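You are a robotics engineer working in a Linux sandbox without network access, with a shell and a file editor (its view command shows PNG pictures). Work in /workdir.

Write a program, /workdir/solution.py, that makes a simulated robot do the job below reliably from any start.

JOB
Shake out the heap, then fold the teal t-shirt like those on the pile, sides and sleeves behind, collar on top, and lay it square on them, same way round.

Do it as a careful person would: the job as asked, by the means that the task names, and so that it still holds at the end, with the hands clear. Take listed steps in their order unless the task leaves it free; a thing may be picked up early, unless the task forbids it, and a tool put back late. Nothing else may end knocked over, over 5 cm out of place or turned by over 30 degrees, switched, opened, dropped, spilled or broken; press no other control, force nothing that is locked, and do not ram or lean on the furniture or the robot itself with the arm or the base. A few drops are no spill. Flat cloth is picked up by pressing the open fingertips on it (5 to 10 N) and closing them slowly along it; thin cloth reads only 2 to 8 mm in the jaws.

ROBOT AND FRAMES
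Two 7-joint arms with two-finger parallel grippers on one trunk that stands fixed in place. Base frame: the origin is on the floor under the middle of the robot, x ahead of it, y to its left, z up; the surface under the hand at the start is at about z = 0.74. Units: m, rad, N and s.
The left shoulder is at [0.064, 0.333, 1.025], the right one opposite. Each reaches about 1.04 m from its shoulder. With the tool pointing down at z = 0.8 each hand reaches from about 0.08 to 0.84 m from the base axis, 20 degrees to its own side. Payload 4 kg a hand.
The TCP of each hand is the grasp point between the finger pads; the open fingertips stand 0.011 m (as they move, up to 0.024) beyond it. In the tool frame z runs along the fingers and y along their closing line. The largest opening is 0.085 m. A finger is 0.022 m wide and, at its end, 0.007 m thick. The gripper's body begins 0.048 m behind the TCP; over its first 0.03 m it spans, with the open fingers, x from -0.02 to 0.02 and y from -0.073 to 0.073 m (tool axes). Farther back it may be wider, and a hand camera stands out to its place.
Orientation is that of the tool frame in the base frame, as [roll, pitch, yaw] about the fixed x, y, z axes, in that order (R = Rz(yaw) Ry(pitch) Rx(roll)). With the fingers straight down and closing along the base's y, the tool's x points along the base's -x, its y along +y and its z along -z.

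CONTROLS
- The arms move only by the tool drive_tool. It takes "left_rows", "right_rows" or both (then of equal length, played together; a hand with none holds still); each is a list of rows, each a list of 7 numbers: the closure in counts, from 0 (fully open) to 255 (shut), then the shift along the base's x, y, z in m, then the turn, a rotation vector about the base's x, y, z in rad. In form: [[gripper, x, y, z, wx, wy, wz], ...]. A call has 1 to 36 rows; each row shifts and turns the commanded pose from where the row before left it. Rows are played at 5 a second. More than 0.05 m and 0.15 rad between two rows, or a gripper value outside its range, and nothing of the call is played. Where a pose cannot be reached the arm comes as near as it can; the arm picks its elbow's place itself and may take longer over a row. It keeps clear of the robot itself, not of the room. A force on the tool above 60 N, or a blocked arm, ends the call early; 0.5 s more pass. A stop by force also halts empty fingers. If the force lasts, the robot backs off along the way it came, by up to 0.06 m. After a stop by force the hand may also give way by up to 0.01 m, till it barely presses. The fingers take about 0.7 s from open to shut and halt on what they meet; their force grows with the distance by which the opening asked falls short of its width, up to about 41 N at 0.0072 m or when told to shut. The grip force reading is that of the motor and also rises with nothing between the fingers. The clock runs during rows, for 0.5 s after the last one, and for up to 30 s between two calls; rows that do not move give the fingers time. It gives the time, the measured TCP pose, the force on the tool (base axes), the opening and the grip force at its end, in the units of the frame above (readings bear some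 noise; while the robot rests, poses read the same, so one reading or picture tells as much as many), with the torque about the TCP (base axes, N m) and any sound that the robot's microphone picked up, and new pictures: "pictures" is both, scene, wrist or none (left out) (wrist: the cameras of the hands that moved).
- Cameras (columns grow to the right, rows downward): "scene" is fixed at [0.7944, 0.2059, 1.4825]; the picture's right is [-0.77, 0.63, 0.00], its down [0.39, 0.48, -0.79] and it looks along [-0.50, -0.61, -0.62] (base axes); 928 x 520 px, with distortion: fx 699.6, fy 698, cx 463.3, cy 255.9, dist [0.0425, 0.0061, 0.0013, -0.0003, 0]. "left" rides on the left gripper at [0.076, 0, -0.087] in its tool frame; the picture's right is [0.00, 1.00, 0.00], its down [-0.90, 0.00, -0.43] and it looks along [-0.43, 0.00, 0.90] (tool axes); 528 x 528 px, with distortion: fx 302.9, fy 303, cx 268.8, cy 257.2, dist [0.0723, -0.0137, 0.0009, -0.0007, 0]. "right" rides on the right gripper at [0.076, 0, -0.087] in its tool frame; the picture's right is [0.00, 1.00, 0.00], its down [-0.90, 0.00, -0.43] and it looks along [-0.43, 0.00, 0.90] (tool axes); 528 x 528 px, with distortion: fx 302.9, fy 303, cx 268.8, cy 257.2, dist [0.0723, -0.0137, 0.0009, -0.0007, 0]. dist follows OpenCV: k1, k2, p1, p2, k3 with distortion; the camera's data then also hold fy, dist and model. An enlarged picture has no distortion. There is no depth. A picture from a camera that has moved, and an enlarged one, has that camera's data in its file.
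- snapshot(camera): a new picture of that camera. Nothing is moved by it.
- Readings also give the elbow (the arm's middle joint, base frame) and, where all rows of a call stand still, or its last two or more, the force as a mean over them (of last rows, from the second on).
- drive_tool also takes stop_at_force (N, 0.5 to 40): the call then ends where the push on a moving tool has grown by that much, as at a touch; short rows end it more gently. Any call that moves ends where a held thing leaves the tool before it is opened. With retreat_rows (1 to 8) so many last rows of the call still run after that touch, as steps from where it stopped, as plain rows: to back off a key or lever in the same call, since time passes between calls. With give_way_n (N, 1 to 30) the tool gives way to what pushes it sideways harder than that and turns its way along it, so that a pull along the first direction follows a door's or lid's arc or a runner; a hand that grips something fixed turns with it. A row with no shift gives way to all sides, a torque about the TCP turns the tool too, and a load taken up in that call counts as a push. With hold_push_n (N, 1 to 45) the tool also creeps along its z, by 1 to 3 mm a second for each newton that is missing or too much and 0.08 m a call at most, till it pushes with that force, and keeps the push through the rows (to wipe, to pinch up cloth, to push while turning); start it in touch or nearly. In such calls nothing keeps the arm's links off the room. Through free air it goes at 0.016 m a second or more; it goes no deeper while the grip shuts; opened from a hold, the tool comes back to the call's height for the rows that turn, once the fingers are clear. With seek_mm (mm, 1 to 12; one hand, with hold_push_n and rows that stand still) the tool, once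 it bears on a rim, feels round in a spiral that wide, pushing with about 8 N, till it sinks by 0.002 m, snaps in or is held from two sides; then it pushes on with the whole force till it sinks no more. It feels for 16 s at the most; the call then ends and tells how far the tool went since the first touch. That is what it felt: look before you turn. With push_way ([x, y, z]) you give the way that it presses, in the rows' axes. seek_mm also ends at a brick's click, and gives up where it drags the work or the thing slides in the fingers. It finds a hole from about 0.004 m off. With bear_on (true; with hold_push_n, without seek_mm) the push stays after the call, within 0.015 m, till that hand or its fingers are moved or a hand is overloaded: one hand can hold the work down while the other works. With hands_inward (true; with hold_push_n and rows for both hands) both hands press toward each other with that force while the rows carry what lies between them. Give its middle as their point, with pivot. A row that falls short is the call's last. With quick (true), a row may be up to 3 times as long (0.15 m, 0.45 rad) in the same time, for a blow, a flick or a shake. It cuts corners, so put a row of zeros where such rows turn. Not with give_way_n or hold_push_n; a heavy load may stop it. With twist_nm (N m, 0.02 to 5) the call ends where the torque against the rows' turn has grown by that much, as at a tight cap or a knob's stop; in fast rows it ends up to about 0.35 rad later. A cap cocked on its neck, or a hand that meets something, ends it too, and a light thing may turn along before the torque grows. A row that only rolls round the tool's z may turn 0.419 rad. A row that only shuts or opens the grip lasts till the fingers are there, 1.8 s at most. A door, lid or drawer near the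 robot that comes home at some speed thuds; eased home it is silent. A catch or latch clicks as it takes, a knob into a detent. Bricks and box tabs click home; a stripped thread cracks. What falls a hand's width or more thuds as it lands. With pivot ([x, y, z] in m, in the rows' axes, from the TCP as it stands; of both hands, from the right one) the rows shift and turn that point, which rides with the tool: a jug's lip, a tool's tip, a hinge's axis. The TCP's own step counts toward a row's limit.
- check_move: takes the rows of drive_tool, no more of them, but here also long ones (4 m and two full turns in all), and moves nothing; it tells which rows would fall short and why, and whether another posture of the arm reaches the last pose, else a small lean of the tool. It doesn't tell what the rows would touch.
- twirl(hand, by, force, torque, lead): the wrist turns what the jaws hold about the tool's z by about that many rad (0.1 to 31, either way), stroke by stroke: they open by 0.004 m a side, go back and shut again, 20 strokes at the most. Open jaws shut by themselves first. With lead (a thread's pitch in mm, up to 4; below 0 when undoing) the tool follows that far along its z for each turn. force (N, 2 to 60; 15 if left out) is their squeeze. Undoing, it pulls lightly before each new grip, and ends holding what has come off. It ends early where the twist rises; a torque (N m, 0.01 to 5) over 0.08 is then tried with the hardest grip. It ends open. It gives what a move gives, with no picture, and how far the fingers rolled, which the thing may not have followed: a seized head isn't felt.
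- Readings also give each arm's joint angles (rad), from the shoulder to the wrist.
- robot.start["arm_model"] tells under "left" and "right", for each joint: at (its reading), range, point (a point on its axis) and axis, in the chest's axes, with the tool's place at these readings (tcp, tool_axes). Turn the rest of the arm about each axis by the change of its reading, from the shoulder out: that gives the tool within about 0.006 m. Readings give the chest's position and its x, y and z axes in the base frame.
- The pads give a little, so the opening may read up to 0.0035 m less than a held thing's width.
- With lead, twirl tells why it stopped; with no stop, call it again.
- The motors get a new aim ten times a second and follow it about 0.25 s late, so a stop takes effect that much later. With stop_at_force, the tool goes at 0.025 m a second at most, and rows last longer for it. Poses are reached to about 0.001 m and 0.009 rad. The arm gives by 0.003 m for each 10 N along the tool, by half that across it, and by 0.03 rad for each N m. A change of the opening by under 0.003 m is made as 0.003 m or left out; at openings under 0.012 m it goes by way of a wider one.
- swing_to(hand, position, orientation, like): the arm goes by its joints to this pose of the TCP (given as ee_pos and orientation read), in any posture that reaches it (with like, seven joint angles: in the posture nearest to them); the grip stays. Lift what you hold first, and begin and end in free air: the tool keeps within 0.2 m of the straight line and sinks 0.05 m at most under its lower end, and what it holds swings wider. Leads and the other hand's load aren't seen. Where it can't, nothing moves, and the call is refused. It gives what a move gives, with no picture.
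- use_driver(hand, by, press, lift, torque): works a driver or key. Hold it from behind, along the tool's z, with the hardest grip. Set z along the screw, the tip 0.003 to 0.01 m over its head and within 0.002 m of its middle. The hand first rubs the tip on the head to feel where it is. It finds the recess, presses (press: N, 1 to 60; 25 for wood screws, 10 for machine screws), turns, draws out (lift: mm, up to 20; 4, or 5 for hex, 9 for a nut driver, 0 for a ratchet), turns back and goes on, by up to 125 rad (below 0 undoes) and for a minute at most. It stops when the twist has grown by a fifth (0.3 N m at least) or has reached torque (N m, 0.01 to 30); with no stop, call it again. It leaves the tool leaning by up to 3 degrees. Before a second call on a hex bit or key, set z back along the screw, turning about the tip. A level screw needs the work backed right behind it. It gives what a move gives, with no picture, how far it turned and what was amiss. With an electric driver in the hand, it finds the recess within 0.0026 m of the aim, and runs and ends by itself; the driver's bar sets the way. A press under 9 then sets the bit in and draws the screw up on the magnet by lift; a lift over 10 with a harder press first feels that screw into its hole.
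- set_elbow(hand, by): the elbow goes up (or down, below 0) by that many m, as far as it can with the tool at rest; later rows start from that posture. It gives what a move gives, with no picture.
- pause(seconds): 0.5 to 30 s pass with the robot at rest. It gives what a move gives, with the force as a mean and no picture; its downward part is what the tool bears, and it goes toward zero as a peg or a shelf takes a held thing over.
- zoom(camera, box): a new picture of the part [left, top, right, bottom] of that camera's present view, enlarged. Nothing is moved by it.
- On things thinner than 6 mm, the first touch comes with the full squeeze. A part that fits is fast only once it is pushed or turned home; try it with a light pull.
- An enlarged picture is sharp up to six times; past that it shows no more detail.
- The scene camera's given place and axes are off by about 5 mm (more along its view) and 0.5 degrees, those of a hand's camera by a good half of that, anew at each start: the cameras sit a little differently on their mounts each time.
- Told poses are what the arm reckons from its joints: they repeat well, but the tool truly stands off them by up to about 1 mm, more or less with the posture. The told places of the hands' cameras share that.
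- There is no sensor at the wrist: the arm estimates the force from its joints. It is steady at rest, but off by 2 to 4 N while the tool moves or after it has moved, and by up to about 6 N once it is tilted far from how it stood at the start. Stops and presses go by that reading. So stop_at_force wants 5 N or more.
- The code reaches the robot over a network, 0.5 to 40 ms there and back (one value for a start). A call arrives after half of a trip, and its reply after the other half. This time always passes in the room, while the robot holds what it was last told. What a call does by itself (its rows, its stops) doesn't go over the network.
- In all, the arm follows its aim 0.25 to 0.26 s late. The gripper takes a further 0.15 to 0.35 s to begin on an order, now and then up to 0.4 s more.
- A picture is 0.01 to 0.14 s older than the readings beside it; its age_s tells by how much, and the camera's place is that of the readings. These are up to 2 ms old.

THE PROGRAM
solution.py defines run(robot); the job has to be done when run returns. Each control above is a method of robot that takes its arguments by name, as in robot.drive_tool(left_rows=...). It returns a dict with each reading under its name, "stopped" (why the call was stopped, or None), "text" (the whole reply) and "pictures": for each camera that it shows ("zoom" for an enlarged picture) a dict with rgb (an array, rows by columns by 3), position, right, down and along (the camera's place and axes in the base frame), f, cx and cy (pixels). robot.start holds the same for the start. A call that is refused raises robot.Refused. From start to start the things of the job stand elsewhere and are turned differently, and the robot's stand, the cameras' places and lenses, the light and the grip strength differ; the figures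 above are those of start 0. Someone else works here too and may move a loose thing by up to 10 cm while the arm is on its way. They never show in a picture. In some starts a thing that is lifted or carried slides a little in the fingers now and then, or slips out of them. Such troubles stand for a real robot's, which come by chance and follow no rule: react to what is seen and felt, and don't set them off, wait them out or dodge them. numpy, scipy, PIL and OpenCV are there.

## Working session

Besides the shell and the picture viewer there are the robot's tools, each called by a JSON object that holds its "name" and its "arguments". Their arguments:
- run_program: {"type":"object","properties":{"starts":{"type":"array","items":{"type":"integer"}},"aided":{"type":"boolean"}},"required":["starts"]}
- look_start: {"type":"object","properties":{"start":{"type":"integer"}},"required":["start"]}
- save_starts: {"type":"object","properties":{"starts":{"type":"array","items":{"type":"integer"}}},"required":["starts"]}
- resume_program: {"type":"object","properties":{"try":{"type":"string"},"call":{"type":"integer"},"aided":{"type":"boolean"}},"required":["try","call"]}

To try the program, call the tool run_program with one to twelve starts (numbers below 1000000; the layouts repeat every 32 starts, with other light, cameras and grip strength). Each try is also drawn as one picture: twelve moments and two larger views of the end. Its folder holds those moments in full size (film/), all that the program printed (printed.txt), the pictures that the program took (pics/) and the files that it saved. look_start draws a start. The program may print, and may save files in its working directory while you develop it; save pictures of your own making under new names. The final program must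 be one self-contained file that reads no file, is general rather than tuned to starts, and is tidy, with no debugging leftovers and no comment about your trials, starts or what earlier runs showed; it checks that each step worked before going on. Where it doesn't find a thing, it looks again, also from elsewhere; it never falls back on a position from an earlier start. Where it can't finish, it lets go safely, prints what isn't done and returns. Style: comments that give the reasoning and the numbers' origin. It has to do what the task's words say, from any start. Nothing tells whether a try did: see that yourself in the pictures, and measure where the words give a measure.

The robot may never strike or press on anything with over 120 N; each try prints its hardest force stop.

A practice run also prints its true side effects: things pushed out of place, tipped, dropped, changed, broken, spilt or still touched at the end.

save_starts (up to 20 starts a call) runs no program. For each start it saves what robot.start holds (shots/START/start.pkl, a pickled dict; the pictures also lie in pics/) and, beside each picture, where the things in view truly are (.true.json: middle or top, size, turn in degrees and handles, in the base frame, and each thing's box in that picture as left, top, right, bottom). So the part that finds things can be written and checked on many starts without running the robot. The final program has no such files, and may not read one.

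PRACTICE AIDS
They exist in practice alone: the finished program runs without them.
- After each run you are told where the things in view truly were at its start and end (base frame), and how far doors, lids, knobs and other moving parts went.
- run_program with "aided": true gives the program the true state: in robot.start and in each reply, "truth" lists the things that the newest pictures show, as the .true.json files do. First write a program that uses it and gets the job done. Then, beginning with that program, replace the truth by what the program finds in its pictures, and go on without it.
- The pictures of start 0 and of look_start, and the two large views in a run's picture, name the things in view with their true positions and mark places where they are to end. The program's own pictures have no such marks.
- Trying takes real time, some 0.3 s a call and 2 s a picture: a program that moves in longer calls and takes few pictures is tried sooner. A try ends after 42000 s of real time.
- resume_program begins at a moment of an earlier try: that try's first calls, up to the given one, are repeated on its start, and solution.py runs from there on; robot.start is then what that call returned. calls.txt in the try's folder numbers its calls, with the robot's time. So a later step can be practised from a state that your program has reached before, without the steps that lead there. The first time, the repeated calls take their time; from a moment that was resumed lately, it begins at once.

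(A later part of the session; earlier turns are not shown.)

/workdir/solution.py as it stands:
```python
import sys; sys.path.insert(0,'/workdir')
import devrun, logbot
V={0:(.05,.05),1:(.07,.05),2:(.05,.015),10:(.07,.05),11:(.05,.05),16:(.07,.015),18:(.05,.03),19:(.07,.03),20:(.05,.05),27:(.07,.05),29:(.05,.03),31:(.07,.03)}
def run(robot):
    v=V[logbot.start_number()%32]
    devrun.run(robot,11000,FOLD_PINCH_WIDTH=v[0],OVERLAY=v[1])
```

```bash
cd /workdir; cat logbot.py; ls tools sim runs | head -120; nproc; free -g
```

```text
"""development only: a robot proxy that logs every call and adds scene pictures"""
import numpy as np, time, pickle, os, builtins, traceback, sys
class Abort(BaseException): pass
def log(*a):
    with open('log.txt','a') as f: builtins.print(*a,file=f)
class Logged:
    def __init__(s,robot,wall_limit=9000,scene=True):
        s.r=robot; s.start=robot.start; s.Refused=robot.Refused; s.n=0; s.t0=time.time(); s.L=[]; s.limit=wall_limit; s.scene=scene; s.T=None
    def __getattr__(s,name):
        def call(**k):
            if time.time()-s.t0>s.limit: raise Abort('wall time')
            where='<'.join(f.name for f in traceback.extract_stack()[::-1] if f.filename.endswith(('fold.py','solution.py')) and f.name not in('call','drive','run','<listcomp>','<dictcomp>'))
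            if name=='drive_tool' and s.scene: k.setdefault('pictures','scene')
            s.n+=1; t=time.time()
            try: r=getattr(s.r,name)(**k)
            except s.Refused as e: log(f'#{s.n} {name} {where} REFUSED {e}'); s.L.append((name,k,None,where)); raise
            s.L.append((name,k,{a:b for a,b in r.items() if a!='pictures'},where)); pickle.dump(s.L,open('log.pkl','wb'))
            n=len(k.get('left_rows',k.get('right_rows',[])))
            log(f"#{s.n} {name}[{n}] {where} t={r.get('time')} wall={time.time()-s.t0:.0f}(+{time.time()-t:.0f}) stop={r.get('stopped')}")
            if name not in('snapshot','zoom'):
                for h in('left','right'):
                    if name=='drive_tool' and h+'_rows' not in k and r[h+'_width']>0.02: continue
                    log('   ',h[0],r[h+'_ee_pos'],'w',r[h+'_width'],'F',r[h+'_contact_force'],'q',np.round(r[h+'_joint angles'],2).tolist(),'e',np.round(r[h+'_elbow'],2).tolist())
                for l in r['text'].split('\n'):
                    if (':' not in l or l.split(':')[0] not in r) and 'allow a turn' not in l and l.strip() and 'picture' not in l: log('    >',l[:240])
            for t in r.get('truth',[]):
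                if t['name']=='teal t-shirt': s.T=t; log('    T',t.get('own_corners'),t.get('neck'),t.get('lies_open'),t.get('top_z'))
            return r
        return call
def start_number(): return int(os.getcwd().split('start')[-1].split('_')[0])
runs:
002_start1
004_start0
005_start0
006_start27
006_start28
006_start29
006_start30
007_start11
007_start19
007_start20
007_start24
007_start27
007_start28
007_start29
007_start3
007_start30
007_start31
007_start4
007_start7
008_start11
008_start19
008_start20
008_start24
008_start27
008_start28
008_start29
008_start3
008_start30
008_start31
008_start7
009_start0
009_start1
009_start10
009_start12
009_start16
009_start19
009_start2
009_start23
009_start29
009_start31
009_start5
009_start9
010_start0
010_start1
010_start10
010_start19
010_start5
010_start9
011_start0
011_start1
011_start10
011_start16
011_start19
011_start2
011_start23
011_start27
011_start29
011_start31
011_start5
011_start9
012_start1
012_start10
012_start11
012_start12
012_start16
012_start18
012_start19
012_start2
012_start20
012_start29
012_start30
012_start31
013_start0
013_start1
013_start10
013_start11
013_start16
013_start18
013_start19
013_start2
013_start20
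013_start27
013_start29
013_start31

sim:
cloth.py
drytest.py
fake.py
heap.py
heap1_0.npy
heap1_1.npy
heap1_2.npy
heap1_3.npy
heap1_4.npy
heap1_5.npy
heap2_0.npy
heap2_1.npy
jit.py
render.py
t0.py
t1.py
t10.py
t11.py
t2.py
t3.py
t4.py
t5.py
t6.py
t7.py
t8.py
t9.py
tryit.py
world.py

tools:
film.py
geo.py
kin.py
2
               total        used        free      shared  buff/cache   available
Mem:               3           0           3           0           0           3
Swap:              0           0           0
```

```bash
cd /workdir/sim; wc -l *.py; cat cloth.py; cat world.py
```

```text
  144 cloth.py
   12 drytest.py
  142 fake.py
   10 heap.py
  180 jit.py
   71 render.py
   18 t0.py
   20 t1.py
   20 t10.py
   12 t11.py
   18 t2.py
   18 t3.py
   23 t4.py
   44 t5.py
    5 t6.py
   19 t7.py
   15 t8.py
   19 t9.py
   39 tryit.py
  103 world.py
  932 total
import numpy as np, cv2
from scipy.spatial import Delaunay
from jit import *
# half outline (u right, v up from hem); flag: the edge that starts here is a seam
HALF=[((0,0),0),((.23,0),1),((.23,.385),1),((.255,.358),0),((.347,.47),1),((.222,.572),1),((.085,.605),1),((.072,.622),0),((.04,.61),0),((0,.606),0)]
def outline():
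    P=[p for p,_ in HALF]; S=[s for _,s in HALF]
    return np.array(P+[(-x,y) for x,y in P[-2:0:-1]]),S[:-1]+S[-2::-1]
def mesh(h,layers):
    P,S=outline(); Bp=[];seam=[]
    for i in range(len(P)):
        a,b=P[i],P[(i+1)%len(P)]; n=max(1,round(np.linalg.norm(b-a)/h))
        for k in range(n): Bp.append(a+(b-a)*k/n); seam.append(S[i] or (k==0 and S[i-1]))
    c=(P*1000).astype(np.float32); rng=np.random.default_rng(0)
    G=np.array([(x+h/2*(j%2),y) for j,y in enumerate(np.arange(0,.65,h*.866)) for x in np.arange(-.4,.4,h)])+rng.normal(0,h*.03,2)
    G=np.array([g for g in G if cv2.pointPolygonTest(c,tuple(g*1000),True)>h*550])
    U=np.vstack([Bp,G]); T=Delaunay(U).simplices
    T=np.array([t for t in T if cv2.pointPolygonTest(c,tuple(U[t].mean(0)*1000),True)>0.3]); nb=len(Bp)
    for _ in range(5):
        A=np.zeros_like(U);C=np.zeros(len(U))
        for a,b in((0,1),(1,2),(2,0),(1,0),(2,1),(0,2)): np.add.at(A,T[:,a],U[T[:,b]]); np.add.at(C,T[:,a],1)
        U[nb:]=(A/C[:,None])[nb:]
    side=np.zeros(len(U)); tl=np.ones(len(T))
    if layers==2:
        sh=np.zeros(len(U),bool); sh[:nb]=seam; m=np.arange(len(U)); m[~sh]=len(U)+np.arange((~sh).sum())
        side=np.r_[np.where(sh,0,1),-np.ones((~sh).sum())]; U=np.vstack([U,U[~sh]]); tl=np.r_[tl,-tl]; T=np.vstack([T,m[T]])
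    return U,T.astype(np.int32),side,tl
@jit
def build(X:V,U:V,T:I,n:int,nt:int,head:I,nxt:I,Pv:I,Pt:I,Ps:D,r:float,near:float,cell:float,cap:int):
    for i in range(32768): head[i]=-1
    for i in range(n):
        p=X[i]/cell; k=(int(p.x)&31)+((int(p.y)&31)<<5)+((int(p.z)&31)<<10); nxt[i]=head[k]; head[k]=i
    m=0
    for t in range(nt):
        ia=T[3*t]; ib=T[3*t+1]; ic=T[3*t+2]; a=X[ia]; b=X[ib]; c=X[ic]
        lo=(min(a,b,c)-r)/cell; hi=(max(a,b,c)+r)/cell; mid=(a+b+c)/3; um=(U[ia]+U[ib]+U[ic])/3
        R=sqrt(max(sq(a-mid),sq(b-mid),sq(c-mid)))+r; R=R*R; N=cross(b-a,c-a); N=N/(norm(N)+1e-12)
        ea=cross(N,b-a); ea=ea/(norm(ea)+1e-12); eb=cross(N,c-b); eb=eb/(norm(eb)+1e-12); ec=cross(N,a-c); ec=ec/(norm(ec)+1e-12)
        for z in range(int(lo.z),int(hi.z)+1):
            for y in range(int(lo.y),int(hi.y)+1):
                for x in range(int(lo.x),int(hi.x)+1):
                    i=head[(x&31)+((y&31)<<5)+((z&31)<<10)]
                    while i>=0:
                        p=X[i]
                        if sq(p-mid)<R and sq(U[i]-um)>near*near and i!=ia and i!=ib and i!=ic:
                            d=dot(p-a,N)
                            if abs(d)<r and min(dot(p-a,ea),dot(p-b,eb),dot(p-c,ec))>-0.55*r and m<cap:
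                                Pv[m]=i; Pt[m]=t; Ps[m]=1.0
                                if d<0: Ps[m]=-1.0
                                m+=1
                        i=nxt[i]
    return m
@jit
def near_boxes(X:V,n:int,Bx:V,nb:int,L:I,r:float):
    m=0
    for b in range(nb):
        c=Bx[8*b]; u=Bx[8*b+1]; v=Bx[8*b+2]; w=Bx[8*b+3]; h=Bx[8*b+4]; R=norm(h)+r+Bx[8*b+6].x
        for i in range(n):
            p=X[i]-c
            if sq(p)<R*R:
                q=max(abs(vec(dot(p,u),dot(p,v),dot(p,w)))-h,0.0)
                if norm(q)<r+Bx[8*b+6].x: L[2*m]=i; L[2*m+1]=b; m+=1
    return m
@jit
def sub(X:V,O:V,Ve:V,Ac:V,X0:V,W:D,n:int,E:I,L:D,ne:int,Q:I,K:V,nq:int,T:I,Pv:I,Pt:I,Ps:D,m:int,Bx:V,nb:int,BL:I,mb:int,
        dt:float,drag:float,soft:float,th:float,mu:float,mus:float,lo:float,hi:float,bd:float,count:int,lim:float,M:D):
    for it in range(count):
        if it%2==0:
            for i in range(n): Ac[i]=vec(0,0,0); O[i]=X[i]+bd*Ve[i]
            for q in range(nq):
                a=Q[4*q]; b=Q[4*q+1]; c=Q[4*q+2]; d=Q[4*q+3]; k=K[q]; k0=k.x; k1=k.y; k2=k.z; k3=k.w
                f=k0*O[a]+k1*O[b]+k2*O[c]+k3*O[d]
                Ac[a]-=k0*f; Ac[b]-=k1*f; Ac[c]-=k2*f; Ac[d]-=k3*f
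        g=vec(0,0,-9.81*dt); dd=1-drag*dt
        for i in range(n):
            O[i]=X[i]
            if W[i]>0: X[i]+=dt*(Ve[i]*dd+g+Ac[i]*(dt*W[i]))
            else: X[i]+=dt*Ve[i]
        for e in range(ne):
            a=E[2*e]; b=E[2*e+1]; p=X[a]-X[b]; s=1-L[e]/(norm(p)+1e-9); wa=W[a]; wb=W[b]
            p=p*(max(s,max(s,-1.0)*soft)/(wa+wb+1e-9)); X[a]-=wa*p; X[b]+=wb*p
        for j in range(m):
            i=Pv[j]; t=3*Pt[j]; a=T[t]; b=T[t+1]; c=T[t+2]; A=X[a]; u=X[b]-A; v=X[c]-A; p=X[i]-A
            N=cross(u,v); n2=sq(N)+1e-18; N1=N*(Ps[j]/sqrt(n2)); s=dot(p,N1)
            if s>th: continue
            pn=cross(N,p)/n2; wb=dot(pn,v)*-1; wc=dot(pn,u); wb=wb*-1; wc=wc*-1; wa=1-wb-wc; mn=min(wa,wb,wc)
            if mn<-0.12:
                if s<0: Ps[j]=-Ps[j]
                continue
            wa=max(wa,0); wb=max(wb,0); wc=max(wc,0); f=1/(wa+wb+wc); wa*=f; wb*=f; wc*=f
            den=W[i]+wa*wa*W[a]+wb*wb*W[b]+wc*wc*W[c]
            if den<0.05: continue
            s=min(th-s,0.0003); rel=X[i]-O[i]-wa*(A-O[a])-wb*(X[b]-O[b])-wc*(X[c]-O[c]); vn=dot(rel,N1)
            s=min(s,max(0.00004-vn,0.0)); rel-=N1*vn
            f=(N1*s-rel*min(1.0,mus*s/(norm(rel)+1e-12)))/den
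            X[i]+=f*W[i]; X[a]-=f*(wa*W[a]); X[b]-=f*(wb*W[b]); X[c]-=f*(wc*W[c])
        for b in range(nb): Bx[8*b]+=Bx[8*b+5]*dt
        for j in range(mb):
            i=BL[2*j]; b=8*BL[2*j+1]
            if W[i]==0: continue
            p=X[i]-Bx[b]; u=Bx[b+1]; v=Bx[b+2]; w=Bx[b+3]; h=Bx[b+4]; l=vec(dot(p,u),dot(p,v),dot(p,w))
            o=l-max(min(l,h),-h); s=norm(o); R=Bx[b+6].x
            if s<R:
                if s<1e-9: N1=p/(norm(p)+1e-9)
                else: N1=(o.x*u+o.y*v+o.z*w)/s
                rel=X[i]-O[i]-Bx[b+5]*dt; vn=dot(rel,N1); s=min(R-s,max(0.00006-vn,0.0)); rel-=N1*vn
                X[i]+=N1*s-rel*min(1.0,Bx[b+6].y*s/(norm(rel)+1e-12))
        far=0.0; vm=0.0
        for i in range(n):
            p=X[i]; p2=max(min(p,hi),lo); o=p2-p; s=sq(o)
            if s>0 and W[i]>0:
                rel=p2-O[i]; rel-=o*(dot(rel,o)/s); p=p2-rel*min(1.0,mu*sqrt(s)/(norm(rel)+1e-12)); X[i]=p
            Ve[i]=(p-O[i])/dt; far=max(far,sq(p-X0[i])); vm+=sq(Ve[i])
        M[0]=sqrt(vm/n)
        if far>lim*lim: return -(it+1)
    return count
def v4(a): return np.ascontiguousarray(np.pad(np.asarray(a,float),((0,0),(0,4-np.shape(a)[1]))))
class Cloth:
    def __init__(s,h=0.0115,layers=1,c=0.02,mu=0.6,mus=0.45,drag=2.5,soft=0.03,dt=0.0004):
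        s.h,s.layers,s.mu,s.mus,s.drag,s.soft,s.dt=h,layers,mu,mus,drag,soft,dt
        U,T,side,s.tl=mesh(h,layers); s.U,s.T,s.n,s.side=U,np.ascontiguousarray(T),len(U),side; s.th=0.003 if layers==1 else 0.002
        s.U4=v4(np.c_[U,side*h]); ed={}
        for k,t in enumerate(T):
            for i in range(3): ed.setdefault(tuple(sorted((t[i],t[(i+1)%3]))),[]).append((t[(i+2)%3],s.tl[k]))
        E=np.array(list(ed)); used=[set() for _ in U]; col=[]
        for a,b in E: k=min(set(range(20))-used[a]-used[b]); used[a].add(k); used[b].add(k); col.append(k)
        s.E=np.ascontiguousarray(E[np.argsort(col,kind='stable')],np.int32); s.L=np.linalg.norm(U[s.E[:,0]]-U[s.E[:,1]],axis=1)
        Q=np.array([(*e,o[0][0],o[1][0]) for e,o in ed.items() if len(o)==2 and o[0][1]==o[1][1]]); Q=Q[np.random.default_rng(0).permutation(len(Q))]
        cr=lambda a,b:abs(a[:,0]*b[:,1]-a[:,1]*b[:,0]); cot=lambda a,b:(a*b).sum(1)/cr(a,b); x0,x1,x2,x3=(U[Q[:,i]] for i in range(4))
        c01,c02,c03,c04=cot(x1-x0,x2-x0),cot(x1-x0,x3-x0),cot(x0-x1,x2-x1),cot(x0-x1,x3-x1); A=(cr(x1-x0,x2-x0)+cr(x1-x0,x3-x0))/2
        s.K=np.ascontiguousarray(np.stack([c03+c04,c01+c02,-c01-c03,-c02-c04],1)*np.sqrt(9.81*c**3/(.866*h*h)/np.maximum(A,.6*h*h))[:,None]); s.Q=np.ascontiguousarray(Q,np.int32)
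        s.X=v4(np.c_[U,0.745+side*s.th/2]); s.O=s.X.copy(); s.X0=s.X.copy(); s.Ve=0*s.X; s.Ac=0*s.X; s.W=np.ones(s.n); s.M=np.zeros(1)
        s.head=np.zeros(32768,np.int32); s.nxt=np.zeros(s.n,np.int32); s.cap=120000
        s.Pv=np.zeros(s.cap,np.int32); s.Pt=s.Pv.copy(); s.Ps=np.zeros(s.cap); s.BL=np.zeros(40*s.n,np.int32); s.m=-1; s.age=0
        s.lo=[-9,-9,0.7415]; s.hi=[9,9,9]
    def idx(s,u,v): return int(np.argmin(np.linalg.norm(s.U-[u,v],axis=1)))
    def step(s,t,Bx):
        k=round(t/s.dt); mb=near_boxes(s.X,s.n,Bx,len(Bx),s.BL,0.02)
        while k>0:
            if s.m<0: s.m=build(s.X,s.U4,s.T,s.n,len(s.T),s.head,s.nxt,s.Pv,s.Pt,s.Ps,s.th+0.004,1.25*s.h,0.016,s.cap); s.X0[:]=s.X
            r=sub(s.X,s.O,s.Ve,s.Ac,s.X0,s.W,s.n,s.E,s.L,len(s.L),s.Q,s.K,len(s.Q),s.T,s.Pv,s.Pt,s.Ps,s.m,Bx,len(Bx),s.BL,mb,s.dt,s.drag,s.soft,s.th,s.mu,s.mus,s.lo,s.hi,0.004,k,0.003,s.M)
            if r<0: s.m=-1
            k-=abs(r)
def box(c,R,half,r,mu=0.5,vel=(0,0,0)): return v4([c,R[:,0],R[:,1],R[:,2],half,vel,[r,mu,0],[0,0,0]])
import sys,os,json,pickle; sys.path[:0]=['/workdir/sim','/workdir/tools']
import numpy as np, cv2
from scipy.spatial.transform import Rotation as Rot
from cloth import *; import render
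def rz(a): return Rot.from_euler('z',a).as_matrix()
def tipz(w): return 0.011+0.013*(1-(w/0.085)**2)
class Hand:
    def __init__(s,p):
        s.p=np.array(p,float); s.R=np.diag([1.,-1,-1]); s.w=0.085; s.aim=0.085; s.held=np.zeros(0,int); s.loc=None; s.drag=None; s.read=0.; s.shut=False
def folded(U):
    u,v=U.T.copy(); z=np.zeros(len(u)); m=abs(u)>.14; u[m]=np.sign(u[m])*(.28-abs(u[m])); z[m]-=.005
    m=v<.255; v[m]=.51-v[m]; z[m]=-.015-z[m]; return np.c_[v-.438,-u,z]
class World:
    def __init__(s,wall=-0.6,near=0.22,pile=(0.44,0.13,0.),**k):
        s.c=Cloth(**k); s.wall,s.near,s.back=wall,near,near+0.8; s.pile=np.array(pile,float); s.c.lo=[-9,wall+.002,.7415]; s.c.hi=[s.back-.002,9,9]
        s.H={'left':Hand([.4,.4,1.6]),'right':Hand([.4,-.4,1.6])}; s.t=0; s.calm=0; s.film=[]; s.arms=lambda:[]; s.one_layer=False
    def support(s,p):
        l=rz(-s.pile[2])[:2,:2]@(p[:2]-s.pile[:2]); return 0.783 if abs(l[0])<.18 and abs(l[1])<.143 else 0.74
    def meshes(s):
        c=s.c; X=folded(c.U)@rz(s.pile[2]).T+[*s.pile[:2],0.783]; T=c.T[c.tl>0]
        return [(c.X[:,:3],c.U,c.T,c.tl),(X,c.U,T,np.ones(len(T)))]
    def boxes(s):
        R=rz(s.pile[2]); L=[(np.r_[s.pile[:2],.743]+R@[.005,-.008,0],R,[.185,.15,.003],(215,170,120)),(np.r_[s.pile[:2],.756]+R@[-.012,-.006,0],R,[.165,.14,.011],render.TEAL)]
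        L.append((np.array([.62,s.pile[1]+.43,.78]),rz(.5),[.08,.08,.04],(235,190,50)))
        for h in s.H.values():
            for g in(-1,1):
                L.append((h.p+h.R@[0,g*(h.w/2+.0035),tipz(h.w)-.02],h.R,[.011,.0035,.02],(50,50,50))); L.append((h.p+h.R@[0,g*(h.w/2+.016),tipz(h.w)-.062],h.R,[.014,.012,.024],(40,40,40)))
            L.append((h.p+h.R@[0,0,-.105],h.R,[.03,.04,.04],(35,35,35)))
        return L+s.arms()
    def colliders(s,vel):
        B=[box(np.r_[s.pile[:2],.74],rz(s.pile[2]),[.168,.131,.033],.013,s.c.mus),box([.62,s.pile[1]+.43,.76],np.eye(3),[.02,.02,.001],.09)]
        for n,h in s.H.items():
            for g in(-1,1):
                tz=tipz(h.w); gap=(h.p+h.R[:,2]*tz)[2]-s.support(h.p); bare=h.drag is not None and not len(h.drag[(g+1)//2][0]); tz-=-0.003 if bare else max(0,0.014-gap)+0.003
                B.append(box(h.p+h.R@[0,g*(max(h.w,.008)/2+.005),tz-.03],h.R,[.009,.0025,.03],.0045,.4,vel[n]))
            B.append(box(h.p+h.R@[0,0,-.14],h.R,[.015,.025,.075],.02,.3,vel[n]))
        return np.array(B)
    def attach(s,n,idx):
        h=s.H[n]; h.held=np.array(idx,int); h.loc=(s.c.X[h.held,:3]-h.p)@h.R; h.shut=True; h.w=h.aim=0.008
    def fingers(s,h,dt):
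        c=s.c; L=(c.X[:,:3]-h.p)@h.R; tz=tipz(h.w)
        if h.aim>h.w+1e-4 and (not h.shut or h.aim>0.012):
            h.w=min(h.aim,h.w+0.12*dt); h.held=np.zeros(0,int); h.shut=False; h.drag=None
        elif h.aim<h.w-1e-4 and not h.shut:
            if h.drag is None:
                h.drag=[]
                for g in(-1,1):
                    tip=h.p+h.R@[0,g*(h.w/2+.003),tz]; d=c.X[:,:3]-tip; a=h.R[:,1]*[1,1,0]; a/=np.linalg.norm(a)+1e-9
                    m=(abs(d@a)<.003+c.h*.45)&(abs(d@[-a[1],a[0],0])<.009+c.h*.4)&(abs(d[:,2])<.03)&(tip[2]-s.support(tip)<.009)
                    h.drag.append((np.where(m)[0],-g*a))
            mid=(abs(L[:,0])<.011+c.h*.3)&(abs(L[:,1])<h.w/2+.001)&(L[:,2]<tz+.004)&(L[:,2]>-.05); c.Ve[mid&(c.W>0),2]+=np.where(c.X[mid&(c.W>0),2]-s.support(h.p)<.012,0.15,0)*any(len(i) for i,_ in h.drag)
            h.w=max(h.aim,h.w-0.1*dt); m=(abs(L[:,0])<.011+c.h*.3)&(abs(L[:,1])<max(h.w/2,.004)+.002)&(L[:,2]<tz+.001)&(L[:,2]>-.04)
            if h.aim<.006 and h.w<=min(0.008+0.0004*m.sum()/c.layers,0.03):
                h.shut=True; h.drag=None
                if m.sum()>=2: h.held=np.where(m)[0]; h.loc=L[m]; h.read=float(np.clip(np.ceil(m.sum()/c.layers/5)*0.0024,0.0024,0.02))
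                else: h.read=0.
        else: h.drag=None
    def tick(s,poses,dt=0.01):
        c=s.c; vel={n:(poses[n][0]-h.p)/dt if n in poses else np.zeros(3) for n,h in s.H.items()}; s.t+=dt
        awake=s.calm<0.6
        for n,h in s.H.items():
            mv=n in poses and (abs(vel[n]).max()>1e-4 or abs(poses[n][1]-h.R).max()>1e-5)
            if (mv or (abs(h.aim-h.w)>1e-4 and not(h.shut and h.aim<.012))) and (len(h.held) or (abs(c.X[:,:3]-(h.p-.03*h.R[:,2]))<.075).all(1).any()): awake=True; s.calm=min(s.calm,0.3 if not len(h.held) else 0)
        if awake: B=s.colliders(vel)
        c.W[:]=1
        for n,h in s.H.items():
            if n in poses: h.p,h.R=poses[n]
            if abs(h.aim-h.w)>1e-4: s.fingers(h,dt)
            else: h.drag=None
            if len(h.held): c.W[h.held]=0; c.Ve[h.held,:3]=(h.p+h.loc@h.R.T-c.X[h.held,:3])/dt
            for i,a in h.drag or[]: c.W[i]=0; c.Ve[i,:3]=a*0.05
        if awake: c.step(dt,B); s.calm=s.calm+dt if c.M[0]<0.006 else 0
    def view(s,kind='top',n=330,txt=''):
        cam={'top':render.lookat([.58,s.wall+.48,4.7],[.58,s.wall+.48,.74],n*3.96/1.05,n,n,(1,0,0)),'side':render.lookat([1.9,s.wall-.7,1.9],[.55,s.wall+.4,1.0],n*1.75,n,n),
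             'back':render.lookat([-1.2,s.wall+.9,1.9],[.55,s.wall+.4,1.0],n*1.75,n,n)}[kind]
        im=render.draw(cam,n,n,s,s.boxes(),False); cv2.putText(im,f'{s.t:.0f} {txt}',(3,12),0,.42,(255,40,40),1); return im
    def shot(s,kind='top',txt=''): s.film.append(s.view(kind,txt=txt))
    def save(s,path='/workdir/v/a.png',per=6): sheet(s.film,path,per)
    # idealised helpers for physics studies
    def place(s,x,y,yaw,face=1):
        c=s.c; c.X[:,:3]=np.c_[c.U[:,1]-.31,-c.U[:,0]*face,.7418+(c.side*face+c.layers-1)*c.th/2]@rz(yaw).T+[x,y,0]; c.Ve[:]=0; c.m=-1; s.calm=0
        c.X[:,2]+=np.array([s.support(p)>.75 for p in c.X]).any()*.048
    def at(s,u,v): return s.c.X[s.c.idx(u,v),:3].copy()
    def go(s,T=None,v=0.25,**to):
        """to: hand=(pos, R or None)"""
        to={n:(t if isinstance(t,tuple) else(t,None)) for n,t in to.items()}; A={n:(s.H[n].p.copy(),s.H[n].R.copy()) for n in to}
        if T is None: T=max([np.linalg.norm(t[0]-A[n][0])/v for n,t in to.items()]+[.1])
        N=max(1,round(T/.01)); rv={n:np.zeros(3) if t[1] is None else Rot.from_matrix(t[1]@A[n][1].T).as_rotvec() for n,t in to.items()}
        for k in range(1,N+1): s.tick({n:(A[n][0]+(np.array(t[0])-A[n][0])*k/N,Rot.from_rotvec(rv[n]*k/N).as_matrix()@A[n][1]) for n,t in to.items()})
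    def pinch(s,w=0.05,**to):
        """to: hand=(xy, closing azimuth in deg)"""
        for n,(p,a) in to.items(): h=s.H[n]; h.w=h.aim=w; h.shut=False; h.held=np.zeros(0,int); h.R=down(a); h.p=np.r_[p[:2],max(.8,s.c.X[np.linalg.norm(s.c.X[:,:2]-p[:2],axis=1)<.05,2].max(initial=0)+.03)]
        s.go(**{n:np.r_[s.H[n].p[:2],s.support(s.H[n].p)+tipz(w)+.002] for n in to})
        for n in to: s.H[n].aim=0
        for k in range(int(w/.001)+3): s.tick({n:(np.r_[s.H[n].p[:2],s.support(s.H[n].p)+tipz(s.H[n].w)+.002],s.H[n].R) for n in to})
    def free(s,*names,w=0.04):
        for n in names: s.H[n].aim=w
        s.go(.4); s.go(**{n:s.H[n].p+[0,0,.1] for n in names})
        for n in names: s.H[n].p=np.array([0,0,9.])
        s.go(.4)
def down(a): return rz(np.radians(a-90))@np.diag([1.,-1,-1])
def sheet(L,path='/workdir/v/a.png',per=6):
    L=list(L)+[0*L[0]]*(-len(L)%per); cv2.imwrite(path,np.vstack([np.hstack(L[i:i+per]) for i in range(0,len(L),per)])[:,:,::-1])
```

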